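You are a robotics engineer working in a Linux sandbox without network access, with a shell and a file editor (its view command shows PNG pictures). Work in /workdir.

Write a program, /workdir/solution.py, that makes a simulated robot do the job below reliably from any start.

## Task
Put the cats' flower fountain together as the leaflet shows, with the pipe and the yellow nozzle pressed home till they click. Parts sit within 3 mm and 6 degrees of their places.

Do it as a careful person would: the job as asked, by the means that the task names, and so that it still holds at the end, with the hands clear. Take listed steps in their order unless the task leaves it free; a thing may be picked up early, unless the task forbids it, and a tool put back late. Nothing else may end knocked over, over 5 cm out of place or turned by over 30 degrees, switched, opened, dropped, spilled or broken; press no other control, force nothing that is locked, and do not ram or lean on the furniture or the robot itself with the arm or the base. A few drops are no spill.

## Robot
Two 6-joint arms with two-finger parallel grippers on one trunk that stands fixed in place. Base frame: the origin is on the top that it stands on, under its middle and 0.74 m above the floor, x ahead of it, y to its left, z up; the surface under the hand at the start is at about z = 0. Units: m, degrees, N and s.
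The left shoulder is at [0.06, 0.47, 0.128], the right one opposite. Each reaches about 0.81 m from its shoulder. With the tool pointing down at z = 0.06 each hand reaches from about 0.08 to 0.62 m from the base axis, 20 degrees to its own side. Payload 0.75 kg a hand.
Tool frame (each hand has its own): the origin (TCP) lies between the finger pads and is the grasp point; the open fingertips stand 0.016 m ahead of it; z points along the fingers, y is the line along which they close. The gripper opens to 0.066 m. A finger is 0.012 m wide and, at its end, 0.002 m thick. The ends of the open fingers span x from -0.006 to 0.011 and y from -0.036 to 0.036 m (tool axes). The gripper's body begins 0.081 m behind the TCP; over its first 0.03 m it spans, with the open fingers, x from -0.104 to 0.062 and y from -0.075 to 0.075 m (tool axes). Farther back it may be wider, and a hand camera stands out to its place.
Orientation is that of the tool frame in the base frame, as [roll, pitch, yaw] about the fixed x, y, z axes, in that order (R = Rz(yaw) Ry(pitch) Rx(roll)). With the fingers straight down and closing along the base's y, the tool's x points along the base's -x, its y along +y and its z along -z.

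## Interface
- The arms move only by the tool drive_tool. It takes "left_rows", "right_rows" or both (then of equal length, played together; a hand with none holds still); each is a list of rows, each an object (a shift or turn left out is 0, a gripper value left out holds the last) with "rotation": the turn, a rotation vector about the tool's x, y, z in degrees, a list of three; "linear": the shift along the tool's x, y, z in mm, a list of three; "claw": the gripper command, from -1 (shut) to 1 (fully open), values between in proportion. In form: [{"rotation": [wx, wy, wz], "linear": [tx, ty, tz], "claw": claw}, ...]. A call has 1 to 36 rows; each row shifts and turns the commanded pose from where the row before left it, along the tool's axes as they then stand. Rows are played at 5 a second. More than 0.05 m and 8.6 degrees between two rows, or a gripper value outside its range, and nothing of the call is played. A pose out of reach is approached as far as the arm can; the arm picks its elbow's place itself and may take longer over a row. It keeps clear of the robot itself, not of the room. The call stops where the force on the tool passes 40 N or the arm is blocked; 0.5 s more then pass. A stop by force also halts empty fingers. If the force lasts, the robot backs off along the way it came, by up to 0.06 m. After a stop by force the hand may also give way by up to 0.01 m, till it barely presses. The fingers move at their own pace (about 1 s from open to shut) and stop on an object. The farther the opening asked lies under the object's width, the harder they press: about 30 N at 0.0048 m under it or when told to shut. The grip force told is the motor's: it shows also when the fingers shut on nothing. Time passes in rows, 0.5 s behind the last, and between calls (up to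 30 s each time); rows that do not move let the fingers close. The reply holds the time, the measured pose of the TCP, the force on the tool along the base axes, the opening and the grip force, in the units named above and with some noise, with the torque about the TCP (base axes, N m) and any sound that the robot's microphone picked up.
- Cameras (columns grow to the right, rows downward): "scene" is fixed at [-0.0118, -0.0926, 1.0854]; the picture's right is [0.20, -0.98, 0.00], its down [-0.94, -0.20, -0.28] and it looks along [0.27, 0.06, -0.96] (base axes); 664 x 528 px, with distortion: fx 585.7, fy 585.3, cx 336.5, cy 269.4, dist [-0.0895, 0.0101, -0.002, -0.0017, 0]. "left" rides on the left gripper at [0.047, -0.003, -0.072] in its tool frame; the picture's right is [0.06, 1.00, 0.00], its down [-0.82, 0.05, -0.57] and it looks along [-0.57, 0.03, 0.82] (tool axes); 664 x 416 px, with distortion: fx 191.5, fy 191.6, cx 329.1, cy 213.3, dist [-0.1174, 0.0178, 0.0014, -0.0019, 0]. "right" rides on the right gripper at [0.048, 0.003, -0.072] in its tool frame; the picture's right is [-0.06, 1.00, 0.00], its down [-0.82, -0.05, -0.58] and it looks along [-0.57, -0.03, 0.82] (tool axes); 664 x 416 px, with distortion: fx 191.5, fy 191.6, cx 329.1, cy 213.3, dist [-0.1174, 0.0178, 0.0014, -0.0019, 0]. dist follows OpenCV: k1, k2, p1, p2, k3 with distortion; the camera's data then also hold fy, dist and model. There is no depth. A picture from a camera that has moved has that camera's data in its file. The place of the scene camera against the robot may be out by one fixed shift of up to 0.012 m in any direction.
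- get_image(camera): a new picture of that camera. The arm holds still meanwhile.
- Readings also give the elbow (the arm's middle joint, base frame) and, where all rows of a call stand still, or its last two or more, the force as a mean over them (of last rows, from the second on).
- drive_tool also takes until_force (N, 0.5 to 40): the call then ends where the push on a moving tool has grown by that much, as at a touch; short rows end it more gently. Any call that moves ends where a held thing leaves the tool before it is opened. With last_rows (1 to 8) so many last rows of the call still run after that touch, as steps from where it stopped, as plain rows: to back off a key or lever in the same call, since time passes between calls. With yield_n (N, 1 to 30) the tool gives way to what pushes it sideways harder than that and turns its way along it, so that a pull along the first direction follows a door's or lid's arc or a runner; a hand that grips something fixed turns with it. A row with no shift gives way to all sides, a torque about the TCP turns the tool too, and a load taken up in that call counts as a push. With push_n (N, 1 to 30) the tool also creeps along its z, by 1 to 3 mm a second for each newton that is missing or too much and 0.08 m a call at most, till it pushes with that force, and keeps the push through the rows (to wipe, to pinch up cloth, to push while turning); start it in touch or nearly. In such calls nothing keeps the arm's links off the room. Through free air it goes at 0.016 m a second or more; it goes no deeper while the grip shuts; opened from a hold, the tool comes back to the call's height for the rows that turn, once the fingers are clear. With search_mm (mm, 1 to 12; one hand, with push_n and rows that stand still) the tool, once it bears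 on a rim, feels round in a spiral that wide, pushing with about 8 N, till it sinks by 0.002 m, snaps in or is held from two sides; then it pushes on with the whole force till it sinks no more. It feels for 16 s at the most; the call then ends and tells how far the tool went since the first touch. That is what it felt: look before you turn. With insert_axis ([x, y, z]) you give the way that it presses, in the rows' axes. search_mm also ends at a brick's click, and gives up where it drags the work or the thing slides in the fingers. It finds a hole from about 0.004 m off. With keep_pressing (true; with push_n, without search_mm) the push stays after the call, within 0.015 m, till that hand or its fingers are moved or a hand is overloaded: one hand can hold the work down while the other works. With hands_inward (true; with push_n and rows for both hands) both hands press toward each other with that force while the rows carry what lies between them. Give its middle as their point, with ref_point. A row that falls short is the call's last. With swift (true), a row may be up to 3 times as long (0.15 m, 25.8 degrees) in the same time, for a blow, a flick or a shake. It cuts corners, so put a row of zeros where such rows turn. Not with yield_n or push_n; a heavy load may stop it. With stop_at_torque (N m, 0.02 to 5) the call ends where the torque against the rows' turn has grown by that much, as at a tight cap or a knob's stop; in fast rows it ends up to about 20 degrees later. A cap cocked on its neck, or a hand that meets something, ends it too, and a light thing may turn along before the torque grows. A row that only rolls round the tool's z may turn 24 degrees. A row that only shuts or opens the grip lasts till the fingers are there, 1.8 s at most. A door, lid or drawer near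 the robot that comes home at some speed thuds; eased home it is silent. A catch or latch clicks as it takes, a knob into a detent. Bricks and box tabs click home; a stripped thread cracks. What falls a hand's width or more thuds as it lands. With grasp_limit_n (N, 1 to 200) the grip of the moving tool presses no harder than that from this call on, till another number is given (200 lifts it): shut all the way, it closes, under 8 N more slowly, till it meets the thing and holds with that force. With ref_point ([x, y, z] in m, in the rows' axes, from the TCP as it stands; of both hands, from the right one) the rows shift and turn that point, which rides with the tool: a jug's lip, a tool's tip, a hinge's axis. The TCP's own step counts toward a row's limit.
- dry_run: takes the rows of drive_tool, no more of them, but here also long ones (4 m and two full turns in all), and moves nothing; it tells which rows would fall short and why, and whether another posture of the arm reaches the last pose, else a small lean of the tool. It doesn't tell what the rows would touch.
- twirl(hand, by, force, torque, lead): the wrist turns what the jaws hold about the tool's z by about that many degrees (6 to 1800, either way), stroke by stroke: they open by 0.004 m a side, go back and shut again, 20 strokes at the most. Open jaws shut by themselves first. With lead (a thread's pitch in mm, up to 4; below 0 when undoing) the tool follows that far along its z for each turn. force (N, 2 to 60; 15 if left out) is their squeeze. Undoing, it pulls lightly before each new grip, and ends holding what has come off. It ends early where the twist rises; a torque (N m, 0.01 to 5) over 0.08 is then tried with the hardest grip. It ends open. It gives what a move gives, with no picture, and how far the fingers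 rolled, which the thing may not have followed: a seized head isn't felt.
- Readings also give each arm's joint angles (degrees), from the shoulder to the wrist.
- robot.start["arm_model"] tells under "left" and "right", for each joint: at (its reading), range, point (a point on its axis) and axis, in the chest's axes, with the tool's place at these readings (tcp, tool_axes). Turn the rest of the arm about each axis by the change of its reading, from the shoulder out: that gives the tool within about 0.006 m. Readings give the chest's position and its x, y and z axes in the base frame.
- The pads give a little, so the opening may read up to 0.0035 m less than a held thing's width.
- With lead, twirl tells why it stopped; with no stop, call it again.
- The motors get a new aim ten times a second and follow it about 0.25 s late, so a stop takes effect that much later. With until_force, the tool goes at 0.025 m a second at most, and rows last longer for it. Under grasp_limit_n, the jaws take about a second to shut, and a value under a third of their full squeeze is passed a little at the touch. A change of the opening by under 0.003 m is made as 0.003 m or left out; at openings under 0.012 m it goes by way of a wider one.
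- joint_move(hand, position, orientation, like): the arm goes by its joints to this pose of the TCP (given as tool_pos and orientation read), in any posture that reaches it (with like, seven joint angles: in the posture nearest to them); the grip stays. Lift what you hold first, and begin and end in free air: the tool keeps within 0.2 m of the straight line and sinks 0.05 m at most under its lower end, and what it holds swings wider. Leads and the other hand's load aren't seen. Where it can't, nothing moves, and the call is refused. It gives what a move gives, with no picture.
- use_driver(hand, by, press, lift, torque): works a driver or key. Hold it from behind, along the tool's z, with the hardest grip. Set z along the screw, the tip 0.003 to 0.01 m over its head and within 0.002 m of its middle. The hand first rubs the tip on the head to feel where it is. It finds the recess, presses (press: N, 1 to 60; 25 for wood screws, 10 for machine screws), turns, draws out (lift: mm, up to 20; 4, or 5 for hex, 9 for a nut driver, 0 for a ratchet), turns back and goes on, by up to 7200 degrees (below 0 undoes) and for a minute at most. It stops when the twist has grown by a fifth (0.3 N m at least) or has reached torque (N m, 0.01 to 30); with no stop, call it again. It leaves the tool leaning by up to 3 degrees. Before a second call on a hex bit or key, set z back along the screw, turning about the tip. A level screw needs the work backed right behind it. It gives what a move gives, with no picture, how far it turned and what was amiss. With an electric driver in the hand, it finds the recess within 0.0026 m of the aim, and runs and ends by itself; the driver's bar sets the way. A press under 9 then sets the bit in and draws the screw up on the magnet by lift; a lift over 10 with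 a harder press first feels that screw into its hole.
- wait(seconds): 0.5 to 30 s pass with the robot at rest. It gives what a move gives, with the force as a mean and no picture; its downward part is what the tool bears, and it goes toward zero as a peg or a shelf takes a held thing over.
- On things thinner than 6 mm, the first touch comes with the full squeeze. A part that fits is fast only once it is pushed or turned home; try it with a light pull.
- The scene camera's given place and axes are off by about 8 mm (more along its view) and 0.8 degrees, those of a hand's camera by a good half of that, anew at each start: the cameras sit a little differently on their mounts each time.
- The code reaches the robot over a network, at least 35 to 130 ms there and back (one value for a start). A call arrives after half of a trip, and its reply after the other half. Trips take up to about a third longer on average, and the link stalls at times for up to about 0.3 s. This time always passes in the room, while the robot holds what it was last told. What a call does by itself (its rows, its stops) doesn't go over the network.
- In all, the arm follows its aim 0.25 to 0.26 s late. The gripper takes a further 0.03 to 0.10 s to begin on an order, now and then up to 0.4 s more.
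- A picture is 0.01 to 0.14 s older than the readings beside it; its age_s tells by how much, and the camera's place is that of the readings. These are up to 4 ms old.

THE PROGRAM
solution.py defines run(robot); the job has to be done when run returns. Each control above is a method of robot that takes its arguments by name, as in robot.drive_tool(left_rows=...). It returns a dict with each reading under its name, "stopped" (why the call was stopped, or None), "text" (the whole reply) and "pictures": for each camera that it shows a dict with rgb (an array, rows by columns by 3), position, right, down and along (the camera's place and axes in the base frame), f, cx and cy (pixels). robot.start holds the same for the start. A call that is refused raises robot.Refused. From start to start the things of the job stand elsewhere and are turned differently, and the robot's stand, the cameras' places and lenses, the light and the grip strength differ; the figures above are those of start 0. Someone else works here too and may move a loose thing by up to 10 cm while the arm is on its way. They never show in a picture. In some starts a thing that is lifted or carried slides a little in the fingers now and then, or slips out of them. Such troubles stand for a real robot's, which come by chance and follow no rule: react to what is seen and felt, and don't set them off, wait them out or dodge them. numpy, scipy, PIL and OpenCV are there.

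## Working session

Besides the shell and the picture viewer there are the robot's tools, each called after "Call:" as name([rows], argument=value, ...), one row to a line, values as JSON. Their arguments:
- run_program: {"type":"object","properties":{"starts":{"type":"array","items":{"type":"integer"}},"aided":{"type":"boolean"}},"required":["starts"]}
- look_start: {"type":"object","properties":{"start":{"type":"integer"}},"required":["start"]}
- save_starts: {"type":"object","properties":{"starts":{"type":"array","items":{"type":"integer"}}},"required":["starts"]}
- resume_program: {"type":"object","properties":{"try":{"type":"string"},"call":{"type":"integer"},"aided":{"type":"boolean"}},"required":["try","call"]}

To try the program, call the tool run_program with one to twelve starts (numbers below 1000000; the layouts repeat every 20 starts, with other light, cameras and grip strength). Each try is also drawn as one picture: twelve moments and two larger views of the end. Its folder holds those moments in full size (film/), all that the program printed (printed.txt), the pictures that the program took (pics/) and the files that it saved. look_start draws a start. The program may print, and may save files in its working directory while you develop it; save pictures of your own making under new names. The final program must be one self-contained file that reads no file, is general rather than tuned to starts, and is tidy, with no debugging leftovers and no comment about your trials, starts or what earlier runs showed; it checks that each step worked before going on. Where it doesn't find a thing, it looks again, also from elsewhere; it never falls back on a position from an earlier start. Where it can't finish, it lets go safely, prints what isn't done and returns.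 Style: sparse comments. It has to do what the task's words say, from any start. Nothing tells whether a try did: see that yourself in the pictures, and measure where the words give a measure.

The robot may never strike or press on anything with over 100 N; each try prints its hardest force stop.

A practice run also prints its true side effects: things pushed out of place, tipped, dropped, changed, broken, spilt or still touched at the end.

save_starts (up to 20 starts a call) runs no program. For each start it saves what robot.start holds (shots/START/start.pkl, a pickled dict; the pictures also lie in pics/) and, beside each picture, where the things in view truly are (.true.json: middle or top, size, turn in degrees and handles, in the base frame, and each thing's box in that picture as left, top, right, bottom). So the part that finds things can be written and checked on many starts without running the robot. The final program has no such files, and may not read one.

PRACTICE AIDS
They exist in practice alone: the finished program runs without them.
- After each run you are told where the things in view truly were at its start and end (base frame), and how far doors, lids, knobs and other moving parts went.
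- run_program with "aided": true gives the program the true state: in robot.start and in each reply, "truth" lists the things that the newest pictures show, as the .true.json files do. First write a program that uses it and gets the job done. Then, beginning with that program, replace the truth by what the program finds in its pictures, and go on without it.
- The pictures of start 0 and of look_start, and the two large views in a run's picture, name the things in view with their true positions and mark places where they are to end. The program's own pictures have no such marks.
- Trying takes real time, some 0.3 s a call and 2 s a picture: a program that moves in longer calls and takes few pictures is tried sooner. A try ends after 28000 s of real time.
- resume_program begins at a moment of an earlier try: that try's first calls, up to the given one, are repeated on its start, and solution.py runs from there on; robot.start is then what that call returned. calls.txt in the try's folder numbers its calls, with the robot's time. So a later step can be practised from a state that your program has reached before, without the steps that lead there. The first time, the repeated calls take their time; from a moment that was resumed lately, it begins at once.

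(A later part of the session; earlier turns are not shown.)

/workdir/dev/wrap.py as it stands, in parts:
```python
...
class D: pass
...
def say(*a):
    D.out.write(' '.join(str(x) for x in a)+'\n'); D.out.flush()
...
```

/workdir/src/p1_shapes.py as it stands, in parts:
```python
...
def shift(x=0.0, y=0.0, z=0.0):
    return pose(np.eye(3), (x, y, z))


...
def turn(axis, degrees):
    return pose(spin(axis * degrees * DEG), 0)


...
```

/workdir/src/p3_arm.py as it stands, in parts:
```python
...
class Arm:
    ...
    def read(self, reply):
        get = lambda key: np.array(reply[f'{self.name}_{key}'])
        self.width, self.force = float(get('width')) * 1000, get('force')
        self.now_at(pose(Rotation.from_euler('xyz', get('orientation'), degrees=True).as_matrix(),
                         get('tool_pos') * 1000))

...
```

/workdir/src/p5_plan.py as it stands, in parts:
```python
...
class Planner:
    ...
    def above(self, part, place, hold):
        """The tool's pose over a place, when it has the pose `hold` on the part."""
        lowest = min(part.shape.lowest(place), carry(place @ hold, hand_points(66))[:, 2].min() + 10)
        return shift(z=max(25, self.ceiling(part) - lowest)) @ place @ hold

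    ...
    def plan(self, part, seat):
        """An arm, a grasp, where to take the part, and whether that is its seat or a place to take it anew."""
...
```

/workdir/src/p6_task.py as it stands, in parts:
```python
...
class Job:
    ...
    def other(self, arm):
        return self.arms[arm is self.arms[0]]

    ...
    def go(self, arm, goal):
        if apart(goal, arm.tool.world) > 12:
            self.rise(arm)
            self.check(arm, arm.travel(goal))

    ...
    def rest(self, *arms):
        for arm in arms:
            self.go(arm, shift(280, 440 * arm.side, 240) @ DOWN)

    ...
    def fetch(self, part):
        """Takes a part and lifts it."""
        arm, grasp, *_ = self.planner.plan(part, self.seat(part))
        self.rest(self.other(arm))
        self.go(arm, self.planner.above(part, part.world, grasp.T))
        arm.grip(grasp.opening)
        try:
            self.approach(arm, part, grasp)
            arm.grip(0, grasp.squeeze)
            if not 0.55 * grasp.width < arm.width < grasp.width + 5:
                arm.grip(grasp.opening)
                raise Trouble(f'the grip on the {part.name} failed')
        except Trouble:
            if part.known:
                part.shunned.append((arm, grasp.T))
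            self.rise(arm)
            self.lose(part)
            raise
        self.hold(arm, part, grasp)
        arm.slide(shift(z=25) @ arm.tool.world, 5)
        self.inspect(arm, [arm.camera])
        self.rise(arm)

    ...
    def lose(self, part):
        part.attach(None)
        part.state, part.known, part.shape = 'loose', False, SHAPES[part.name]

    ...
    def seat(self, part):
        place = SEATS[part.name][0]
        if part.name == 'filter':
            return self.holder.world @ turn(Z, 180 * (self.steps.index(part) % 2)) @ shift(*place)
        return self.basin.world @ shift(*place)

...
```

```bash
cd /workdir && cat src/p5_plan.py; cat dev/build.py dev/wrap.py dev/x_drop.py
```

```text
# ---------------------------------------------------------------- planning

DOWN = turn(Y, 180)
ROUND = range(0, 360, 15)
LEANS = (-10, 0, 10, 20, 30, 38, 45)
ALL_LEANS = sorted({*LEANS, *range(-180, 180, 15), -52, -38, 52, 142})
# The parts that click home, and how far above their places they may bear before that.
CLICKING = {'pipe': 5, 'nozzle': 11}

# Heights of the grip on the part, the best first, and its width by the hand's yaw.
GRIPS = {
    'pump': ((24,), {0: 34, 90: 40, 180: 34, 270: 40}),
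    'sponge': ((26,), {0: 34, 90: 22, 180: 34, 270: 22}),
    'pipe': ((38, 52, 66, 82), dict.fromkeys(ROUND, 12)),
    'holder': ((21,), dict.fromkeys(ROUND, 27)),
    'filter': ((19.5,), {0: 27, 90: 13, 180: 27, 270: 13}),
    'cover': ((22,), dict.fromkeys(ROUND, 38)),
    'flower': ((15,), dict.fromkeys(range(0, 360, 60), 50)),
    'nozzle': ((12,), dict.fromkeys(ROUND, 21.6)),
}
# The robot's trunk and shoulders, and the room behind the work, where the leaflet stands.
TRUNK = disc(50, (0, 900))
FIXTURES = [TRUNK, *[disc(r, (0, h), at=(68, y)) for y in (470, -470) for r, h in ((105, 90), (55, 200))],
            Block((100, 900), 0, (0, 60), at=(625, 0)), Block((100, 900), 0, (0, 280), at=(660, 0))]


class Grasp:
    """A way to hold a part; `depth` is how far the fingertips reach past the place that they grip."""

    def __init__(self, part, height, yaw, lean, depth):
        heights, widths = GRIPS[part.name]
        self.height, self.yaw, self.lean, self.depth, self.width = height, yaw, lean, depth, widths[yaw]
        self.opening, self.squeeze = min(66, self.width + 6 + depth), 8 if part.name == 'sponge' else 200
        self.sound = depth == 8 and lean in LEANS and not (part.name == 'sponge' and yaw % 180)
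        self.cost = (height - heights[0]) / 12 + (8 - depth)
        self.pad = np.array([2.5, 0, 16 - depth])
        self.T = shift(z=height) @ turn(Z, yaw) @ turn(Y, -lean) @ DOWN @ shift(*-self.pad)

    def suits(self, part, place):
        """Whether the hand comes from above and stays over what the part lies on."""
        tool, hand = place @ self.T, hand_points(self.opening)
        return (tool[2, 2] < -0.45 and abs(tool[2, 1]) < 0.4
                and (carry(tool, hand)[:, 2] + 0.09 * (hand[:, 2] - 20)).min() > part.shape.lowest(place))


class Planner:
    def __init__(self, arms, parts):
        self.arms, self.parts = arms, parts

    def others(self, part):
        return [other for other in self.parts if other.known and other is not part and other.state != 'held']

    def clearance(self, points, part):
        gaps = [block.distance(points).min() for block in FIXTURES] + [points[:, 2].min() + 2]
        for other in self.others(part):
            local = carry(inv(other.world), points)
            near = local[norm(local - other.shape.middle, axis=1) < other.shape.size + 15]
            if len(near):
                gaps.append(other.shape.distance(near).min())
            if other.name == 'tray':
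                # Other people's things may stand beyond it.
                y = other.world[1, 3]
                gaps.append(np.maximum(abs(y) + 168 - np.sign(y) * points[:, 1], points[:, 2] - 90).min())
        return min(gaps)

    def ceiling(self, part):
        """The height above which a load passes over everything."""
        return max([carry(other.world, other.shape.hull)[:, 2].max() for other in self.others(part)] + [105]) + 18

    def above(self, part, place, hold):
        """The tool's pose over a place, when it has the pose `hold` on the part."""
        lowest = min(part.shape.lowest(place), carry(place @ hold, hand_points(66))[:, 2].min() + 10)
        return shift(z=max(25, self.ceiling(part) - lowest)) @ place @ hold

    def cost(self, arm, part, grasp, place):
        """How awkward it is to hold the part at this place and above it."""
        tool = place @ grasp.T
        q, room = arm.angles(tool)
        if room < 3 or (room := min(room, arm.angles(self.above(part, place, grasp.T))[1])) < 3:
            return np.inf
        gap = self.clearance(carry(tool, hand_points(grasp.opening)), part)
        if gap < 1.5 or TRUNK.distance(arm.links(tool, q)).min() < 25:
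            return np.inf
        askew = (180 - tilt_of(tool)) / 25 + 20 * abs(tool[2, 1]) + abs(q[[3, 5]]) @ (0.02, 0.005) / DEG
        return max(0, 30 - room) ** 2 / 60 + max(0, 10 - gap) ** 2 / 10 + askew + grasp.cost

    @staticmethod
    def dislike(arm, part, grasp):
        return sum(25 for other, T in part.shunned if other is arm and apart(T, grasp.T) < 30)

    @staticmethod
    def grasps(part, anyhow):
        ways = itertools.product(*GRIPS[part.name], *((ALL_LEANS, (8, 5, 3)) if anyhow else (LEANS, [8])))
        grasps = {way: Grasp(part, *way) for way in ways}
        return {way: g for way, g in grasps.items() if part.shape.distance(carry(g.T, hand_points(g.opening))).min() > 0.5}

    def depots(self, part, rest):
        """Free places where a part can be put down."""
        places = (shift(x, y) @ turn(Z, yaw) @ rest
                  for x, y, yaw in itertools.product(range(150, 300, 30), range(-200, 201, 40), range(0, 360, 30)))
        free = [place for place in places if self.clearance(carry(place, part.shape.hull) + 3 * Z, part) > 4.9]
        if part.state == 'held' and rest is ONE and tilt_of(part.origin) < 3:
            free.append(part.origin)
        return free

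    def plan(self, part, seat):
        """An arm, a grasp, where to take the part, and whether that is its seat or a place to take it anew."""
        awkward = tilt_of(part.world) > 7 or part.state == 'held' and not part.grasp.sound
        for anyhow in (False, True)[bool(awkward):]:
            cost, *plan = self.cheapest(part, seat, self.grasps(part, anyhow))
            if cost < (np.inf if anyhow else 45):
                return plan
        raise Trouble(f'no hand can take the {part.name} to its place')

    def cheapest(self, part, seat, grasps):
        turns = range(0, 360, part.shape.period or 15)

        def put(arm, grasp, place):
            if grasp.sound or part.name in CLICKING and abs(grasp.lean) <= 60:
                return self.cost(arm, part, grasp, place) + self.dislike(arm, part, grasp) + 10 * (not grasp.sound)
            return np.inf

        @functools.cache
        def put_square(arm, way):
            return put(arm, grasps[way], seat) if way in grasps else np.inf

        def finish(arm, g):
            return min(put_square(arm, (g.height, (g.yaw + yaw) % 360, g.lean, g.depth)) for yaw in turns)

        if part.state == 'held':
            arm = self.arms[part is self.arms[1].load]
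            part.grasp.T, picks = inv(part.T), {(arm, part.grasp): 4}
            options = [(put(arm, part.grasp, place), arm, part.grasp, place, True)
                       for place in (seat @ turn(Z, yaw) for yaw in turns)]
        else:
            picks = {(arm, g): self.cost(arm, part, g, part.world) + self.dislike(arm, part, g)
                     for g in grasps.values() if g.suits(part, part.world) for arm in self.arms}
            picks = {pick: cost for pick, cost in picks.items() if cost < np.inf}
            options = [(cost + finish(*pick), *pick, seat, True) for pick, cost in picks.items()]
        best = min(options, key=lambda option: option[0], default=(np.inf,))
        # The pipe is never stood on the table, where it would topple.
        for rest in part.shape.rests[part.name == 'pipe':]:
            firsts = [pick for pick in picks if pick[1].suits(part, rest)]
            if not firsts:
                continue
            first = min(firsts, key=picks.get)
            if picks[first] + (8 if rest is ONE else 16) > best[0]:
                continue
            seconds = {(arm, g): finish(arm, g) for g in grasps.values() if g.suits(part, rest) for arm in self.arms}
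            if rest is not ONE and part.name != 'pipe':
                righter = [other for other in part.shape.rests if other[2, 2] > rest[2, 2] + 0.1]
                seconds = {(arm, g): min(cost, 20 - 30 * rest[2, 2].clip(None, 0) + g.cost) + 8
                           for (arm, g), cost in seconds.items() if any(g.suits(part, other) for other in righter)}
            second = min(seconds, key=seconds.get, default=None)
            detour = picks[first] + seconds.get(second, np.inf) + 8
            for place in self.depots(part, rest) if detour < best[0] else []:
                cost = detour + self.cost(first[0], part, first[1], place)
                if cost < best[0]:
                    cost += self.cost(second[0], part, second[1], place)
                if cost < best[0]:
                    best = (cost, *first, place, False)
        return best

    def gap(self, arm, tool, busy):
        """The gap between an arm with its tool at this pose and some balls."""
        centres, radii = arm.balls(tool, arm.angles(tool)[0])
        return (cdist(centres, busy[0]) - radii[:, None] - busy[1]).min()

    def lookout(self, arm, target, busy, slant, side=0):
        """A pose from which a hand sees the target from about this slant and side without being in the way."""
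        bearing = np.arctan2(*(target - arm.joints.shoulder)[1::-1]) / DEG
        best = (np.inf, None)
        for aside, pitch, distance in itertools.product(range(-45, 46, 15), (-8, 0, 8, 16), (210, 240, 280, 330)):
            view = shift(*target) @ turn(Z, bearing + aside) @ turn(Y, -slant - pitch) @ shift(z=distance)
            tool = view @ turn(Y, 14) @ DOWN @ shift(*-arm.mount[:3, 3])
            cost = distance / 20 + abs(aside - side) / 15 + abs(pitch) / 6
            if (cost < best[0] and tool[2, 3] > self.ceiling(None) + 20 and arm.angles(tool)[1] > 8
                    and self.gap(arm, tool, busy) > 30 and self.clearance(carry(tool, hand_points(66)), None) > 30):
                best = (cost, tool)
        return best[1]
# build.py [final] | - [expfile] | run_start:call[,run_start:call...] expfile
import sys,glob,base64,zlib,pickle
s=''.join(open(f).read() for f in sorted(glob.glob('/workdir/src/p[1-9]*.py')))
a=sys.argv[1:]
if a!=['final']:
    s+=open('/workdir/dev/wrap.py').read(); R={}
    for spec in a[0].split(',') if a and a[0]!='-' else []:
        run,n=spec.split(':'); run='/workdir/runs/'+run.replace('_','_start'); f=sorted(glob.glob(f'{run}/ck_{n}_*.pkl'))[0]
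        t=[l[2]['time_s'] for l in pickle.load(open(run+'/log.pkl','rb'))[:int(n)] if 'time_s' in l[2]][-1]
        R[t]=base64.b64encode(zlib.compress(open(f,'rb').read())).decode(); print(f,t)
    s+='RESUME=%r\n'%R
    if len(a)>1: s+=open(a[1]).read()
open('/workdir/solution.py','w').write(s); compile(s,'s','exec')


# ================================================================ DEV WRAPPER
import pickle, io, time, base64, traceback, zlib
np.set_printoptions(precision=1, suppress=True, linewidth=250, floatmode='fixed', sign=' ')
NAMES={'fountain basin':'basin','fountain pump':'pump','intake sponge':'sponge','filter holder':'holder','carbon filter':'filter','fountain cover':'cover','fountain flower':'flower','riser pipe':'pipe','yellow nozzle':'nozzle','flower fountain tray':'tray'}
class D: pass
D.log=[]; D.n=0; D.truth={}; D.t=0; D.out=None; D.npic=0; D.job=None; D.tic=time.process_time()
def say(*a):
    D.out.write(' '.join(str(x) for x in a)+'\n'); D.out.flush()
class Proxy:
    def __init__(s, r): s.r=r; s.start=r.start; s.Refused=r.Refused
    def __getattr__(s, k):
        def f(**kw):
            D.n+=1
            try: rep=getattr(s.r,k)(**kw)
            except s.Refused as e:
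                say('#%d REFUSED'%D.n,k,e); raise
            D.log.append((k,kw,{a:b for a,b in rep.items() if a!='pictures'}|({'pictures':{c:{x:y for x,y in p.items() if x!='rgb'} for c,p in rep['pictures'].items()}} if 'pictures' in rep else {})))
            if 'time_s' in rep: D.t=rep['time_s']
            if k=='get_image' and rep.get('truth'): D.truth=rep['truth']
            if k!='get_image':
                h='left' if 'left_rows' in kw or kw.get('hand')=='left' else 'right'
                ex={a:b for a,b in rep.items() if a not in ('text','truth','pictures','time_s','stopped') and not a.startswith(('left','right','chest'))}
                say('#%d t%.1f'%(D.n,D.t),h[0],len(kw.get(h+'_rows',[])),'grip' if 'grasp_limit_n' in kw else 'feel' if 'search_mm' in kw else {a:b for a,b in kw.items() if 'rows' not in a} or '',np.array(rep[h+'_tool_pos'])*1000,'F',np.array(rep[h+'_force']),'w%.1f'%(rep[h+'_width']*1000),rep['stopped'] or '', 'HEARD '+str(rep['heard']) if 'heard' in rep else '')
            return rep
        return f
def true_of(part):
    th=D.truth if isinstance(D.truth,list) else D.truth.get('things',[])
    c=[t for t in th if NAMES.get(t['name'])==part.name]
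    if not c: return None
    m=carry(part.world,part.shape.middle)
    return min(c,key=lambda t:norm(np.array(t['centre'])*1000-m))
def err(part):
    t=true_of(part)
    if t is None: return ''
    e=carry(part.world,part.shape.middle)-np.array(t['centre'])*1000
    return '(%.1f %.1f %.1f y%.1f t%.0f/%s)'%(*e,wrap(yaw_of(part.world)-t['yaw'],part.shape.period) if part.shape.period else 0,tilt_of(part.world),t['tilt'])
def dumps(job):
    class P(pickle.Pickler):
        def persistent_id(s,o):
            if isinstance(o,Proxy): return ('robot','')
            if isinstance(o,type) and globals().get(o.__name__) is o: return ('cls',o.__name__)
            if isinstance(o,Shape): return ('shape',[k for k,v in SHAPES.items() if v is o][0])
    b=io.BytesIO(); P(b).dump(job); return b.getvalue()
def loads(b,robot):
    class U(pickle.Unpickler):
        def persistent_load(s,i): return robot if i[0]=='robot' else globals()[i[1]] if i[0]=='cls' else SHAPES[i[1]]
    return U(io.BytesIO(b)).load()
def brief(a):
    return 'pic' if isinstance(a,Picture) else a.name if hasattr(a,'name') else 'g(%d,%d,%d%s)'%(a.height,a.yaw,a.lean,'' if a.depth==8 else ',d%d'%a.depth) if isinstance(a,Grasp) else '%s/%.0f'%(a[:3,3],yaw_of(a)) if isinstance(a,np.ndarray) and a.ndim==2 else '[%s]'%','.join(map(brief,a)) if isinstance(a,(list,tuple)) else '%.1f'%a if isinstance(a,float) else str(a)
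def traced(cls,name,check=False):
    if not hasattr(cls,name): return
    f=getattr(cls,name)
    def g(s,*a,**k):
        say('==',name,*map(brief,a[:1] if name=='confirm' else a),'call',D.n)
        if check: open('ck_%d_%s.pkl'%(D.n,name),'wb').write(dumps((s,a,D.n)))
        try: r=f(s,*a,**k)
        except Trouble as e:
            say('== TROUBLE in',name,e); raise
        if r is not None and not isinstance(r,(Picture,list)): say('==',name,'->',brief(r))
        return r
    g.__name__=name
    setattr(cls,name,g)
for n_ in 'search fetch release set_down seated find_fountain orient align confirm'.split(): traced(Job,n_)
for n_ in 'advance put insert recover'.split(): traced(Job,n_,True)
traced(Planner,'plan')
_stroke=Arm.stroke
def stroke(s,goal,*a):
    _stroke(s,goal,*a); say('   miss',(s.tool.world@s.load.T-goal@s.load.T)[:3,3])
Arm.stroke=stroke
_doubt=Eyes.doubt
def doubt(s,p,part,fit):
    f=_doubt(s,p,part,fit); p.all[part]=f; f.doubted='' if f is fit else '*%.2f'%fit.quality; return f
Eyes.doubt=doubt
_turned=Eyes.turned
def turned(s,p,part):
    v=_turned(s,p,part); say('   vote',part.name,'%.0f'%v); return v
Eyes.turned=turned
_shoot,_fit,_look,_find=Eyes.shoot,Eyes.fit,Eyes.look,Eyes.find
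def shoot(s,camera):
    p=_shoot(s,camera); p.all={}; p.n=D.n; return p
def fit(s,picture,part,*a,**k):
    f=_fit(s,picture,part,*a,**k)
    if f: picture.all[part]=f
    return f
def draw(p,tag=''):
    im=cv2.resize(p.rgb[...,::-1].clip(0,255).astype(np.uint8),None,fx=2,fy=2,interpolation=cv2.INTER_CUBIC)
    for f in p.all.values():
        if f.count:
            for u,m in zip(p.project(carry(f.pose,f.edges[:,:3])),f.met): cv2.circle(im,tuple((((u+.5)*2-.5)*16).astype(int)),14,(255,0,255) if m>.3 else (0,0,255),-1,cv2.LINE_AA,4)
    cv2.imwrite('o%04d.jpg'%p.n,im if not p.camera.arm else im[:560,164:1164],[cv2.IMWRITE_JPEG_QUALITY,88])
def look(s,camera,*w,**k):
    open('s%04d.pkl'%(D.n+1),'wb').write(zlib.compress(dumps((s,camera,w)),1))
    p=_look(s,camera,*w,**k)
    say('#%d'%p.n,camera.name.upper(),*['%s%s%.2f/%d/%.1f%s%s'%(pt.name[:3],':' if pt in p.seen else '!',f.quality,f.count,f.surprise,getattr(f,'doubted',''),err(pt) if pt in w or pt.name in('basin','pipe') else '') for pt,f in p.all.items()])
    draw(p); return p
def find(s,p,part,*a,**k):
    f=_find(s,p,part,*a,**k)
    say('   find',part.name,p.camera.name,f and '%.2f/%d'%(f.merit,f.count),part.known and (brief(part.world),err(part)))
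    if f: p.all[part]=f; draw(p)
    return f
Eyes.shoot,Eyes.fit,Eyes.look,Eyes.find=shoot,fit,look,find
_guess,_judge=Eyes.guess,Eyes.judge
def what(part,T): return '%s u%s'%(carry(T,part.shape.middle).round().astype(int),T[2,:3])
def guess(s,p,part,lost):
    g=_guess(s,p,part,lost); t=true_of(part)
    say('   guess',p.camera.name,*['%.2f%s'%(m,what(part,T)) for m,T in g[:3]],'TRUE',t and (t['centre'],t['tilt'])); return g
def judge(s,part,views,T):
    m,U=_judge(s,part,views,T); say('   judge %.2f'%m,what(part,U)); return m,U
Eyes.guess,Eyes.judge=guess,judge
DROPS={}; FORCE=[]
_follow,_hold=Arm.follow,Job.hold
def hold(s,arm,part,grasp):
    _hold(s,arm,part,grasp); D.fall=None
    if D.rng.random()<DROPS.get(part.name,0) and not part.dropped: D.fall=D.rng.uniform(0.1,1)**0.7*(norm((part.world-s.seat(part))[:2,3])+130)
def follow(s,path,**k):
    if s.load and getattr(D,'fall',None):
        pts=np.array([s.joints.forward(q)[0][:3,3] for q in [s.joints.q]+list(path)]); L=np.cumsum(norm(np.diff(pts,axis=0),axis=1))
        if L[-1]>D.fall:
            i=int(np.searchsorted(L,D.fall)); D.fall=None; D.openat=(max(0,min(i,len(path)-1)-1),(s.width+8)/33-1); say('== INJECT DROP',s.load.name)
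            r=_follow(s,path[:i+2],**k); s.grip(0); return dict(r,stopped='stopped: the held thing left the tool')
        D.fall-=L[-1]
    return _follow(s,path,**k)
_drive=Arm.drive
def drive(s,rows,**k):
    if getattr(D,'openat',None):
        i,c=D.openat; D.openat=None; rows=list(rows); i=min(i,len(rows)-1); rows[i]=dict(rows[i],claw=min(1,c))
    return _drive(s,rows,**k)
Arm.follow,Job.hold,Arm.drive=follow,hold,drive
_run=run
def run(robot):
    D.out=open('trace.txt','w'); r=Proxy(robot); D.rng=np.random.default_rng(int(abs(robot.start['left_force'][0]*1000+robot.start['right_tool_pos'][0]*1e6+robot.start['left_tool_pos'][1]*1e7)))
    try:
        if RESUME:
            job,a,D.n=loads(zlib.decompress(base64.b64decode(RESUME[min(RESUME,key=lambda t:abs(t-robot.start.get("time_s",0)))])),r); job.on_reply(robot.start) if 'time_s' in robot.start else 0; resumed(job,*a)
        else: _run(r)
    except Exception:
        say(traceback.format_exc()); print(traceback.format_exc()[-500:])
    finally:
        pickle.dump(D.log,open('log.pkl','wb')); print('calls',D.n,'t',D.t,'cpu %.0f'%(time.process_time()-D.tic))
_run0=_run
def _run(r):
    early=D.rng.random()<EARLY
    DROPS.update(dict(pump=.6,sponge=.6,pipe=.7,flower=.5,nozzle=.5,cover=.4) if early else dict(holder=.7,filter=.6,cover=.7,flower=.7,nozzle=.7))
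    _run0(r)
EARLY=0.55
```

```bash
cd /workdir && python3 - <<'E'
import re
p='src/p6_task.py'; s=open(p).read()
s=s.replace('''        arm, grasp, *_ = self.planner.plan(part, self.seat(part))
        self.rest(self.other(arm))
        self.go(arm, self.planner.above(part, part.world, grasp.T))
''','''        try:
            arm, grasp, *_ = self.planner.plan(part, self.seat(part))
        except Trouble:
            self.lose(part)
            raise
        self.rest(self.other(arm))
        self.go(arm, self.planner.above(part, part.world, grasp.T))
''')
open(p,'w').write(s)
E
cat > dev/x_adrift.py <<'E'
_fetch1=Job.fetch
def fetch1(s,part):
    _fetch1(s,part)
    if s.steps.index(part)==D.when and not D.did:
        D.did=True; a=D.rng.uniform(0,6.28); r=D.rng.uniform(30,100); y=D.rng.uniform(-15,15)
        s.basin.T=shift(r*np.cos(a),r*np.sin(a))@s.basin.T@turn(Z,y); say('== INJECT ADRIFT',part.name,r,y); print('ADRIFT',part.name,round(r),round(y))
Job.fetch=fetch1
_run0=_run
def _run(r):
    D.when=D.rng.integers(0,9); D.did=False
    _run0(r)
E
python3 dev/build.py - dev/x_adrift.py; cat dev/moved.py | head -30; python3 dev/moved.py '0*' 2>&1 | tail -40
```

```text
import pickle,glob,sys,numpy as np
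# jumps of things between consecutive truths while not held
for f in sorted(glob.glob('/workdir/runs/%s/log.pkl'%sys.argv[1])):
    try: L=pickle.load(open(f,'rb'))
    except Exception: continue
    last={}; out=[]; T=W=[]
    for i,(k,kw,r) in enumerate(L):
        if 'left_tool_pos' in r: T=[np.array(r[h+'_tool_pos']) for h in('left','right')]; W=[r[h+'_grasp_force'] for h in('left','right')]
        for n in list(last):
            if any(w>3 and np.linalg.norm(t-last[n][0])<0.06 for t,w in zip(T,W)): last[n]=(last[n][0]*np.nan,0)
        th=r.get('truth') or []
        if k!='get_image': continue
        for t in th:
            n=t['name']
            if n in('flower fountain tray','carbon filter') or 'fountain' not in n and n not in('intake sponge','filter holder','riser pipe','yellow nozzle'): continue
            c=np.array(t['centre'])
            if n in last and np.isnan(last[n][0][0]): continue
            if n in last and np.linalg.norm(c-last[n][0])>0.008: out.append((i+1,n,(last[n][0]*1000).astype(int).tolist(),(c*1000).astype(int).tolist(),'yaw',last[n][1],t['yaw']))
            last[n]=(c,t['yaw'])
    if out: print(f.split('/')[-2],out)
013_start103 [(71, 'intake sponge', [275, 292, 20], [277, 361, 20], 'yaw', -91.0, -91.0)]
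018_start120 [(152, 'filter holder', [392, -378, 19], [395, -347, 19], 'yaw', -96.0, -96.0)]
018_start124 [(449, 'fountain flower', [265, 99, 14], [242, 75, 21], 'yaw', -91.0, -149.0)]
018_start127 [(32, 'fountain pump', [226, 439, 26], [200, 456, 26], 'yaw', -91.0, -90.0)]
021_start129 [(217, 'filter holder', [398, -376, 19], [380, -401, 19], 'yaw', -94.0, -94.0)]
021_start131 [(451, 'fountain flower', [270, 105, 14], [322, 144, 14], 'yaw', -85.0, -84.0)]
```

Call:
run_program(starts=[144,145,146,147,148,149,150,151], aided=true)

```text
start 144: the program ran to its end; ended at 1052 s after 611 calls; force stops 0; side effects: none; picture: runs/022_start144/film.png
truly, at the start (base frame, m): fountain basin middle [0.324, -0.11, 0.043], turned 88.0 degrees; fountain pump middle [0.263, 0.293, 0.026], turned -91.0 degrees; intake sponge middle [0.262, 0.226, 0.02], turned -91.0 degrees; filter holder middle [0.41, -0.386, 0.019], turned -89.0 degrees; carbon filter middle [0.275, -0.321, 0.017], turned 1.0 degrees; carbon filter middle [0.279, -0.457, 0.017], turned 1.0 degrees; fountain cover middle [0.395, 0.226, 0.019], turned -91.0 degrees; fountain flower middle [0.265, 0.099, 0.014], turned -91.0 degrees; riser pipe middle [0.261, 0.166, 0.054], turned -91.0 degrees; yellow nozzle middle [0.365, 0.087, 0.014], turned -91.0 degrees; flower fountain tray middle [0.346, 0.199, 0.013], turned -91.0 degrees; flower fountain leaflet middle [0.625, -0.09, 0.133], turned -90.0 degrees; flower fountain tray middle [0.365, -0.387, 0.008], turned -89.0 degrees; green shorts middle [0.365, 0.512, 0.036], its own corners (two of the hem, then the upper outer ends) [[0.404, 0.56, 0.005], [0.294, 0.54, 0.005], [0.277, 0.563, 0.03], [0.407, 0.603, 0.009]],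 the middle of its top edge [0.279, 0.52, 0.049], 19% lying open; clothes basket middle [0.355, 0.51, 0.043], turned -90.0 degrees
truly, at the end (base frame, m): fountain basin middle [0.325, -0.11, 0.043], turned 88.0 degrees; filter holder middle [0.325, -0.11, 0.068], turned 88.0 degrees; carbon filter middle [0.324, -0.166, 0.07], turned 88.0 degrees; carbon filter middle [0.327, -0.054, 0.07], turned 88.0 degrees; fountain cover middle [0.325, -0.11, 0.093], turned -92.0 degrees; fountain flower middle [0.325, -0.11, 0.116], turned -149.0 degrees; yellow nozzle middle [0.324, -0.11, 0.135], turned -26.0 degrees; green shorts middle [0.365, 0.512, 0.036], its own corners (two of the hem, then the upper outer ends) [[0.404, 0.56, 0.005], [0.294, 0.54, 0.005], [0.277, 0.563, 0.03], [0.407, 0.603, 0.009]], the middle of its top edge [0.279, 0.52, 0.049], 19% lying open; clothes basket middle [0.355, 0.51, 0.043], turned -90.0 degrees; flower fountain tray middle [0.365, -0.387, 0.008], turned -89.0 degrees; flower fountain tray middle [0.347, 0.199, 0.013], turned -91.0 degrees
Trouble with the holder: the holder does not go in.
Trouble with the cover: the cover has slipped out of the fingers.
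ADRIFT flower 95 5
Trouble with the flower: the basin is not where it was.
The fountain is put together.
calls 611 t 1052.2 cpu 133

start 145: the program ran to its end; ended at 716 s after 437 calls; force stops 0; side effects: none; picture: runs/022_start145/film.png
truly, at the start (base frame, m): fountain basin middle [0.319, -0.053, 0.043], turned 92.0 degrees; fountain pump middle [0.27, 0.307, 0.026], turned -90.0 degrees; intake sponge middle [0.27, 0.24, 0.02], turned -90.0 degrees; filter holder middle [0.39, -0.356, 0.019], turned -95.0 degrees; carbon filter middle [0.263, -0.277, 0.017], turned -5.0 degrees; carbon filter middle [0.252, -0.413, 0.017], turned -5.0 degrees; fountain cover middle [0.403, 0.243, 0.019], turned -90.0 degrees; fountain flower middle [0.275, 0.113, 0.014], turned -90.0 degrees; riser pipe middle [0.27, 0.18, 0.054], turned -90.0 degrees; yellow nozzle middle [0.375, 0.103, 0.014], turned -90.0 degrees; flower fountain tray middle [0.355, 0.215, 0.013], turned -90.0 degrees; green shorts middle [0.365, 0.512, 0.036], its own corners (two of the hem, then the upper outer ends) [[0.404, 0.56, 0.005], [0.294, 0.54, 0.005], [0.277, 0.563, 0.03], [0.407, 0.603, 0.009]], the middle of its top edge [0.279, 0.52, 0.049], 19% lying open; clothes basket middle [0.355, 0.51, 0.043], turned -90.0 degrees; flower fountain leaflet middle [0.623, -0.071, 0.133], turned -90.0 degrees; flower fountain tray middle [0.345, -0.352, 0.008], turned -95.0 degrees
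truly, at the end (base frame, m): fountain basin middle [0.319, -0.053, 0.043], turned 92.0 degrees; carbon filter middle [0.318, 0.004, 0.07], turned -88.0 degrees; carbon filter middle [0.321, -0.108, 0.07], turned 92.0 degrees; fountain cover middle [0.318, -0.052, 0.093], turned -88.0 degrees; fountain flower middle [0.318, -0.053, 0.116], turned -29.0 degrees; yellow nozzle middle [0.318, -0.053, 0.135], turned -61.0 degrees; green shorts middle [0.365, 0.512, 0.036], its own corners (two of the hem, then the upper outer ends) [[0.404, 0.56, 0.005], [0.294, 0.54, 0.005], [0.277, 0.563, 0.03], [0.407, 0.603, 0.009]], the middle of its top edge [0.279, 0.52, 0.049], 19% lying open; clothes basket middle [0.355, 0.51, 0.043], turned -90.0 degrees; flower fountain tray middle [0.345, -0.352, 0.008], turned -95.0 degrees; flower fountain tray middle [0.355, 0.215, 0.013], turned -90.0 degrees
ADRIFT pipe 81 5
Trouble with the pipe: the basin is not where it was.
The fountain is put together.
calls 437 t 715.9 cpu 94

start 146: the program ran to its end; ended at 861 s after 534 calls; force stops 0; side effects: none; picture: runs/022_start146/film.png
truly, at the start (base frame, m): fountain basin middle [0.288, 0.061, 0.043], turned -99.0 degrees; fountain pump middle [0.265, 0.463, 0.026], turned -91.0 degrees; intake sponge middle [0.263, 0.396, 0.02], turned -91.0 degrees; filter holder middle [0.396, -0.271, 0.019], turned -86.0 degrees; carbon filter middle [0.258, -0.212, 0.017], turned 4.0 degrees; carbon filter middle [0.267, -0.348, 0.017], turned 4.0 degrees; fountain cover middle [0.396, 0.396, 0.019], turned -91.0 degrees; fountain flower middle [0.265, 0.269, 0.014], turned -91.0 degrees; riser pipe middle [0.262, 0.336, 0.054], turned -91.0 degrees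; yellow nozzle middle [0.365, 0.257, 0.014], turned -91.0 degrees; flower fountain tray middle [0.351, -0.274, 0.008], turned -86.0 degrees; flower fountain tray middle [0.347, 0.369, 0.013], turned -91.0 degrees; green shorts middle [0.364, 0.662, 0.036], its own corners (two of the hem, then the upper outer ends) [[0.404, 0.71, 0.005], [0.294, 0.691, 0.005], [0.277, 0.713, 0.03], [0.407, 0.753, 0.009]], the middle of its top edge [0.279, 0.67, 0.049], 19% lying open; clothes basket middle [0.355, 0.66, 0.043], turned -90.0 degrees
truly, at the end (base frame, m): fountain basin middle [0.288, 0.062, 0.043], turned -99.0 degrees; filter holder middle [0.29, 0.063, 0.068], turned -99.0 degrees; carbon filter middle [0.281, 0.008, 0.07], turned 81.0 degrees; carbon filter middle [0.299, 0.118, 0.07], turned 81.0 degrees; fountain cover middle [0.288, 0.062, 0.093], turned -99.0 degrees; fountain flower middle [0.289, 0.063, 0.116], turned -38.0 degrees; yellow nozzle middle [0.289, 0.062, 0.136], turned -99.0 degrees; flower fountain tray middle [0.347, 0.369, 0.013], turned -91.0 degrees; flower fountain tray middle [0.351, -0.274, 0.008], turned -86.0 degrees; green shorts middle [0.364, 0.662, 0.036], its own corners (two of the hem, then the upper outer ends) [[0.404, 0.71, 0.005], [0.294, 0.691, 0.005], [0.277, 0.713, 0.03], [0.407, 0.753, 0.009]], the middle of its top edge [0.279, 0.67, 0.049], 19% lying open; clothes basket middle [0.355, 0.66, 0.043], turned -90.0 degrees
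ADRIFT cover 76 -4
Trouble with the cover: the basin is not where it was.
The fountain is put together.
calls 534 t 861.3 cpu 97

start 147: the program ran to its end; ended at 774 s after 490 calls; force stops 0; side effects: none; picture: runs/022_start147/film.png
truly, at the start (base frame, m): fountain basin middle [0.331, 0.057, 0.043], turned -98.0 degrees; fountain pump middle [0.226, 0.439, 0.026], turned -91.0 degrees; intake sponge middle [0.224, 0.372, 0.02], turned -91.0 degrees; filter holder middle [0.35, -0.269, 0.019], turned -87.0 degrees; carbon filter middle [0.214, -0.208, 0.017], turned 3.0 degrees; carbon filter middle [0.221, -0.344, 0.017], turned 3.0 degrees; fountain cover middle [0.357, 0.372, 0.019], turned -91.0 degrees; fountain flower middle [0.227, 0.245, 0.014], turned -91.0 degrees; riser pipe middle [0.223, 0.312, 0.054], turned -91.0 degrees; yellow nozzle middle [0.326, 0.233, 0.014], turned -91.0 degrees; flower fountain tray middle [0.306, -0.271, 0.008], turned -87.0 degrees; flower fountain tray middle [0.309, 0.345, 0.013], turned -91.0 degrees
truly, at the end (base frame, m): fountain basin middle [0.331, 0.057, 0.043], turned -99.0 degrees; filter holder middle [0.332, 0.057, 0.068], turned -99.0 degrees; carbon filter middle [0.324, 0.002, 0.07], turned 82.0 degrees; carbon filter middle [0.34, 0.113, 0.07], turned 81.0 degrees; fountain cover middle [0.331, 0.057, 0.093], turned -98.0 degrees; fountain flower middle [0.331, 0.056, 0.116], turned -38.0 degrees; yellow nozzle middle [0.331, 0.057, 0.135], turned -74.0 degrees; flower fountain tray middle [0.309, 0.345, 0.013], turned -91.0 degrees; flower fountain tray middle [0.306, -0.271, 0.008], turned -87.0 degrees; green shorts middle [0.314, 0.662, 0.036], its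 own corners (two of the hem, then the upper outer ends) [[0.354, 0.71, 0.005], [0.244, 0.691, 0.005], [0.227, 0.713, 0.03], [0.357, 0.753, 0.009]], the middle of its top edge [0.229, 0.67, 0.049], 19% lying open; clothes basket middle [0.305, 0.66, 0.043], turned -90.0 degrees
Trouble with the pump: the pump has slipped out of the fingers.
Trouble with the pump: the left arm was stopped in row 3 (left hand): the held thing left the tool; the commanded pose is now the measured one.
ADRIFT holder 65 5
Trouble with the holder: the basin is not where it was.
The fountain is put together.
calls 490 t 774.0 cpu 110

start 148: the program ran to its end; ended at 1336 s after 800 calls; force stops 0; side effects: none; picture: runs/022_start148/film.png
truly, at the start (base frame, m): fountain basin middle [0.372, -0.029, 0.043], turned -1.0 degrees; fountain pump middle [0.27, 0.357, 0.026], turned -90.0 degrees; intake sponge middle [0.27, 0.29, 0.02], turned -90.0 degrees; filter holder middle [0.401, -0.35, 0.019], turned -89.0 degrees; carbon filter middle [0.267, -0.285, 0.017], turned 1.0 degrees; carbon filter middle [0.27, -0.421, 0.017], turned 1.0 degrees; fountain cover middle [0.403, 0.293, 0.019], turned -90.0 degrees; fountain flower middle [0.275, 0.163, 0.014], turned -90.0 degrees; riser pipe middle [0.27, 0.23, 0.054], turned -90.0 degrees; yellow nozzle middle [0.375, 0.153, 0.014], turned -90.0 degrees; flower fountain tray middle [0.355, 0.265, 0.013], turned -90.0 degrees; green shorts middle [0.365, 0.562, 0.036], its own corners (two of the hem, then the upper outer ends) [[0.404, 0.61, 0.005], [0.294, 0.59, 0.005], [0.277, 0.613, 0.03], [0.407, 0.653, 0.009]], the middle of its top edge [0.279, 0.57, 0.049], 19% lying open; clothes basket middle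 [0.355, 0.56, 0.043], turned -90.0 degrees; flower fountain leaflet middle [0.622, 0.005, 0.133], turned -89.0 degrees; flower fountain tray middle [0.356, -0.351, 0.008], turned -89.0 degrees
truly, at the end (base frame, m): fountain basin middle [0.372, -0.029, 0.043], turned -1.0 degrees; filter holder middle [0.373, -0.028, 0.068], turned 179.0 degrees; carbon filter middle [0.317, -0.026, 0.07], turned -1.0 degrees; fountain cover middle [0.372, -0.029, 0.093], turned -1.0 degrees; fountain flower middle [0.373, -0.029, 0.116], turned -61.0 degrees; yellow nozzle middle [0.373, -0.029, 0.135], turned -65.0 degrees; green shorts middle [0.365, 0.562, 0.036], its own corners (two of the hem, then the upper outer ends) [[0.404, 0.61, 0.005], [0.294, 0.59, 0.005], [0.277, 0.613, 0.03], [0.407, 0.653, 0.009]], the middle of its top edge [0.279, 0.57, 0.049], 19% lying open; clothes basket middle [0.355, 0.56, 0.043], turned -90.0 degrees; flower fountain tray middle [0.356, -0.351, 0.008], turned -89.0 degrees; flower fountain tray middle [0.355, 0.265, 0.013], turned -90.0 degrees
Trouble with the holder: the holder does not go in.
Trouble with the holder: the holder is not where it was.
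Trouble with the holder: the holder is not where it was.
Trouble with the holder: the holder does not go in.
ADRIFT filter 99 -11
Trouble with the filter: the basin is not where it was.
The fountain is put together.
calls 800 t 1335.8 cpu 177

start 149: the program ran to its end; ended at 906 s after 534 calls; force stops 0; side effects: none; picture: runs/022_start149/film.png
truly, at the start (base frame, m): fountain basin middle [0.292, -0.045, 0.043], turned 38.0 degrees; fountain pump middle [0.28, 0.367, 0.026], turned -94.0 degrees; intake sponge middle [0.275, 0.3, 0.02], turned -94.0 degrees; filter holder middle [0.398, -0.376, 0.019], turned -94.0 degrees; carbon filter middle [0.27, -0.3, 0.017], turned -4.0 degrees; carbon filter middle [0.26, -0.435, 0.017], turned -4.0 degrees; fountain cover middle [0.408, 0.295, 0.019], turned -94.0 degrees; fountain flower middle [0.273, 0.173, 0.014], turned -94.0 degrees; riser pipe middle [0.272, 0.24, 0.054], turned -94.0 degrees; yellow nozzle middle [0.372, 0.157, 0.014], turned -94.0 degrees; flower fountain leaflet middle [0.625, -0.04, 0.133], turned -90.0 degrees; flower fountain tray middle [0.359, 0.27, 0.013], turned -94.0 degrees; flower fountain tray middle [0.353, -0.373, 0.008], turned -94.0 degrees; green shorts middle [0.365, 0.562, 0.036], its own corners (two of the hem, then the upper outer ends) [[0.404, 0.61, 0.005], [0.294, 0.59, 0.005], [0.277, 0.613, 0.03], [0.407, 0.653, 0.009]], the middle of its top edge [0.279, 0.57, 0.049], 19% lying open; clothes basket middle [0.355, 0.56, 0.043], turned -90.0 degrees
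truly, at the end (base frame, m): fountain basin middle [0.292, -0.045, 0.043], turned 38.0 degrees; filter holder middle [0.292, -0.045, 0.068], turned 38.0 degrees; carbon filter middle [0.248, -0.079, 0.07], turned 38.0 degrees; fountain cover middle [0.292, -0.046, 0.093], turned -142.0 degrees; fountain flower middle [0.292, -0.045, 0.116], turned 159.0 degrees; yellow nozzle middle [0.292, -0.045, 0.135], turned -127.0 degrees; flower fountain tray middle [0.353, -0.373, 0.008], turned -94.0 degrees; green shorts middle [0.365, 0.562, 0.036], its own corners (two of the hem, then the upper outer ends) [[0.404, 0.61, 0.005], [0.294, 0.59, 0.005], [0.277, 0.613, 0.03], [0.407, 0.653, 0.009]], the middle of its top edge [0.279, 0.57, 0.049], 19% lying open; clothes basket middle [0.355, 0.56, 0.043], turned -90.0 degrees; flower fountain tray middle [0.359, 0.27, 0.013], turned -93.0 degrees
ADRIFT pipe 42 -13
Trouble with the nozzle: the nozzle is not where it was.
The fountain is put together.
calls 534 t 906.1 cpu 120

start 150: the program ran to its end; ended at 759 s after 460 calls; force stops 0; side effects: none; picture: runs/022_start150/film.png
truly, at the start (base frame, m): fountain basin middle [0.304, -0.022, 0.043], turned 84.0 degrees; fountain pump middle [0.27, 0.357, 0.026], turned -90.0 degrees; intake sponge middle [0.27, 0.29, 0.02], turned -90.0 degrees; filter holder middle [0.402, -0.316, 0.019], turned -86.0 degrees; carbon filter middle [0.265, -0.257, 0.017], turned 4.0 degrees; carbon filter middle [0.274, -0.392, 0.017], turned 4.0 degrees; fountain cover middle [0.403, 0.293, 0.019], turned -90.0 degrees; fountain flower middle [0.275, 0.163, 0.014], turned -90.0 degrees; riser pipe middle [0.27, 0.23, 0.054], turned -90.0 degrees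; yellow nozzle middle [0.375, 0.153, 0.014], turned -90.0 degrees; flower fountain tray middle [0.355, 0.265, 0.013], turned -90.0 degrees; flower fountain leaflet middle [0.625, -0.04, 0.133], turned -90.0 degrees; flower fountain tray middle [0.357, -0.319, 0.008], turned -86.0 degrees
truly, at the end (base frame, m): fountain basin middle [0.304, -0.022, 0.043], turned 84.0 degrees; filter holder middle [0.305, -0.022, 0.068], turned -96.0 degrees; carbon filter middle [0.311, 0.034, 0.07], turned -96.0 degrees; fountain cover middle [0.304, -0.022, 0.093], turned -96.0 degrees; fountain flower middle [0.304, -0.022, 0.116], turned -95.0 degrees; yellow nozzle middle [0.304, -0.022, 0.135], turned -61.0 degrees; green shorts middle [0.365, 0.562, 0.036], its own corners (two of the hem, then the upper outer ends) [[0.404, 0.61, 0.005], [0.294, 0.59, 0.005], [0.277, 0.613, 0.03], [0.407, 0.653, 0.009]], the middle of its top edge [0.279, 0.57, 0.049], 19% lying open; clothes basket middle [0.355, 0.56, 0.043], turned -90.0 degrees; flower fountain tray middle [0.357, -0.319, 0.008], turned -86.0 degrees; flower fountain tray middle [0.355, 0.265, 0.013], turned -90.0 degrees
ADRIFT flower 83 7
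Trouble with the flower: the basin is not where it was.
The fountain is put together.
calls 460 t 759.3 cpu 100

start 151: the program ran to its end; ended at 807 s after 499 calls; force stops 0; side effects: none; picture: runs/022_start151/film.png
truly, at the start (base frame, m): fountain basin middle [0.378, -0.119, 0.043], turned 95.0 degrees; fountain pump middle [0.247, 0.298, 0.026], turned -85.0 degrees; intake sponge middle [0.253, 0.231, 0.02], turned -85.0 degrees; filter holder middle [0.397, -0.393, 0.019], turned -90.0 degrees; carbon filter middle [0.264, -0.325, 0.017], turned 0.0 degrees; carbon filter middle [0.264, -0.461, 0.017], turned 0.0 degrees; fountain cover middle [0.385, 0.247, 0.019], turned -85.0 degrees; fountain flower middle [0.27, 0.105, 0.014], turned -85.0 degrees; riser pipe middle [0.259, 0.172, 0.054], turned -85.0 degrees; yellow nozzle middle [0.371, 0.105, 0.014], turned -85.0 degrees; flower fountain tray middle [0.34, 0.215, 0.013], turned -85.0 degrees; flower fountain leaflet middle [0.614, -0.14, 0.133], turned -90.0 degrees; green shorts middle [0.365, 0.512, 0.036], its own corners (two of the hem, then the upper outer ends) [[0.404, 0.56, 0.005], [0.294, 0.54, 0.005], [0.277, 0.563, 0.03], [0.407, 0.603, 0.009]], the middle of its top edge [0.279, 0.52, 0.049], 19% lying open; flower fountain tray middle [0.352, -0.393, 0.008], turned -90.0 degrees; clothes basket middle [0.355, 0.51, 0.043], turned -90.0 degrees
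truly, at the end (base frame, m): fountain basin middle [0.378, -0.119, 0.043], turned 95.0 degrees; carbon filter middle [0.384, -0.175, 0.07], turned 95.0 degrees; carbon filter middle [0.374, -0.063, 0.07], turned 95.0 degrees; fountain cover middle [0.379, -0.119, 0.093], turned -85.0 degrees; fountain flower middle [0.379, -0.12, 0.116], turned -143.0 degrees; yellow nozzle middle [0.379, -0.119, 0.135], turned -26.0 degrees; green shorts middle [0.365, 0.512, 0.036], its own corners (two of the hem, then the upper outer ends) [[0.404, 0.56, 0.005], [0.294, 0.54, 0.005], [0.277, 0.563, 0.03], [0.407, 0.603, 0.009]], the middle of its top edge [0.279, 0.52, 0.049], 19% lying open; clothes basket middle [0.355, 0.51, 0.043], turned -90.0 degrees; flower fountain tray middle [0.352, -0.393, 0.008], turned -90.0 degrees; flower fountain tray middle [0.34, 0.215, 0.013], turned -85.0 degrees
ADRIFT flower 67 13
Trouble with the flower: the basin is not where it was.
The fountain is put together.
calls 499 t 807.3 cpu 101
```

```bash
cd /workdir && cat dev/tr.sh; python3 dev/sum.py '022_*' | cut -c1-220; python3 dev/end.py '022_*' | cut -c1-220; grep -n "^==" runs/022_start144/trace.txt | sed -n '30,75p' | cut -c1-160
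```

```text
#!/bin/bash
# tr.sh run from to keep-regex : trace lines by call number, only the fits of the named parts
python3 - "$@" <<'P'
import sys,re,glob
run=glob.glob('/workdir/runs/'+sys.argv[1])[0]; a,b=int(sys.argv[2]),int(sys.argv[3]); keep=sys.argv[4].split(',') if len(sys.argv)>4 else None; n=0
for l in open(run+'/trace.txt'):
    m=re.match(r'#(\d+)',l)
    if m: n=int(m.group(1))
    if not a<=n<=b or re.match(r'(left|right|chest)',l): continue
    if keep: l=re.sub(r' (bas|pum|spo|pip|hol|fil|cov|flo|noz)[:!][\d./]+(\([^)]*\))?',lambda m:m.group(0) if m.group(1) in keep else '',l)
    l=re.sub(r"'insert_axis': \[[^]]*\]",'',l).replace("; the commanded pose is now the measured one",'').replace("{'grasp_limit_n': 200}",'grip'); l=re.sub(r"'stopped in row[^}]*","",l); l=re.sub(r' +',' ',l).replace('[ ','[')
    print(l.rstrip()[:300])
P
144: |pum@27 DOWN |pum@51. i |spo@86 DOWN |spo@111... i |pip@148.. i snap(23.0) |hol@198.. i. i. i... i... i.. i T287<the holder does not go in> |hol@287 DOWN |hol@299... i |fil@356.. i |fil@391.. i |cov@424 STOP439 T440
145: |pum@25.. i |spo@63.. i |pip@98 DROP T118<the basin is not where it was> |pip@118 ADRIFT118.. i snap(23.0) |hol@158... i |fil@216.. i |fil@250.... i |cov@286.. i |flo@341.. i |noz@386.... i snap(20.3) end 437
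146: |pum@28... i |spo@64..... i |pip@101... i snap(21.1) |hol@150... i..... i.. i.. i |fil@277... i |fil@313 DOWN |fil@340.. i |cov@375 DROP T395<the basin is not where it was> |cov@395 ADRIFT395.... i |flo@440... i |no
147: |pum@25 STOP39 T39<ump has slipped out of the fingers> |pum@39 RECOVER39 STOP40 T41<anded pose is now the measured one> |pum@41 RECOVER41 cT. i |spo@85.... i |pip@122.. i snap(20.7) |hol@171 DROP T193<the basin is n
148: |pum@29 DOWN |pum@57..... i... i feel |spo@105 DOWN |spo@130... i |pip@170... i snap(20.2) |hol@222. i UNSEATED282 |hol@282.. i. i... i... i... i.. i T354<the holder does not go in> |hol@354 DOWN |hol@366 T373<the h
149: |pum@29 DOWN |pum@53..... i |spo@94 DOWN |spo@119.... i |pip@159 DROP.. i snap(23.5) |hol@211. i... i |fil@293.... i |fil@331.... i |cov@368... i |flo@422.... i |noz@469 T476<the nozzle is not where it was> |noz@476
150: |pum@29... i |spo@66. i |pip@99... i snap(17.4) |hol@150.. i |fil@212. i |fil@245... i |cov@279.... i |flo@332 DROP DOWN |flo@357 T379<the basin is not where it was> |flo@379 ADRIFT379... i |noz@415. i snap(13.9) en
151: |pum@25 DOWN |pum@49. i |spo@84 DOWN |spo@109.. i |pip@147. i snap(18.3) |hol@191... i... i |fil@274.. i |fil@308.. i |cov@342... i |flo@396 DROP T415<the basin is not where it was> |flo@415 ADRIFT415. i |noz@447...
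022_start144 snaps 2 
022_start145 snaps 2 
022_start146 snaps 2 
022_start147 snaps 2 
022_start148 snaps 2 
022_start149 snaps 2 
022_start150 snaps 2 
022_start151 snaps 2 
157:== advance -> False
158:== advance sponge call 111
159:== fetch sponge call 111
160:== plan sponge [332.6 -61.9   6.0]/88 call 111
176:== plan sponge [332.7 -61.9   6.0]/88 call 126
177:== put sponge right call 126
184:== align sponge right 11.5 call 132
191:== insert sponge right [right] 0 call 135
199:== insert -> True
200:== release right basin call 142
207:== seated sponge [pic,pic] call 148
208:== seated -> True
209:== advance -> True
210:== advance pipe call 148
211:== fetch pipe call 148
212:== plan pipe [ 331.2 -108.7   36.0]/88 call 148
228:== plan pipe [ 331.2 -108.7   36.0]/88 call 163
229:== put pipe left call 163
241:== align pipe left 14.5 call 174
246:== insert pipe left [left,right] 0 call 176
263:== insert -> True
264:== release left basin call 192
271:== seated pipe [pic,pic] call 198
272:== seated -> True
273:== advance -> True
274:== advance holder call 198
275:== fetch holder call 198
276:== plan holder [ 331.0 -108.6   54.0]/88 call 198
293:== plan holder [ 331.0 -108.6   54.0]/88 call 214
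294:== put holder right call 214
306:== align holder right 83.5 call 225
311:== insert holder right [right,left] 0 call 227
329:== insert -> False
333:== align holder right 83.5 call 247
336:== insert holder right [right,left] 1 call 248
340:== insert -> False
344:== align holder right 83.5 call 254
347:== insert holder right [right,left] 2 call 255
351:== insert -> False
355:== align holder right 83.5 call 261
362:== insert holder right [right,left] 3 call 264
366:== insert -> False
370:== align holder right 83.5 call 270
377:== insert holder right [right,left] 4 call 273
381:== insert -> False
385:== align holder right 83.5 call 279
```

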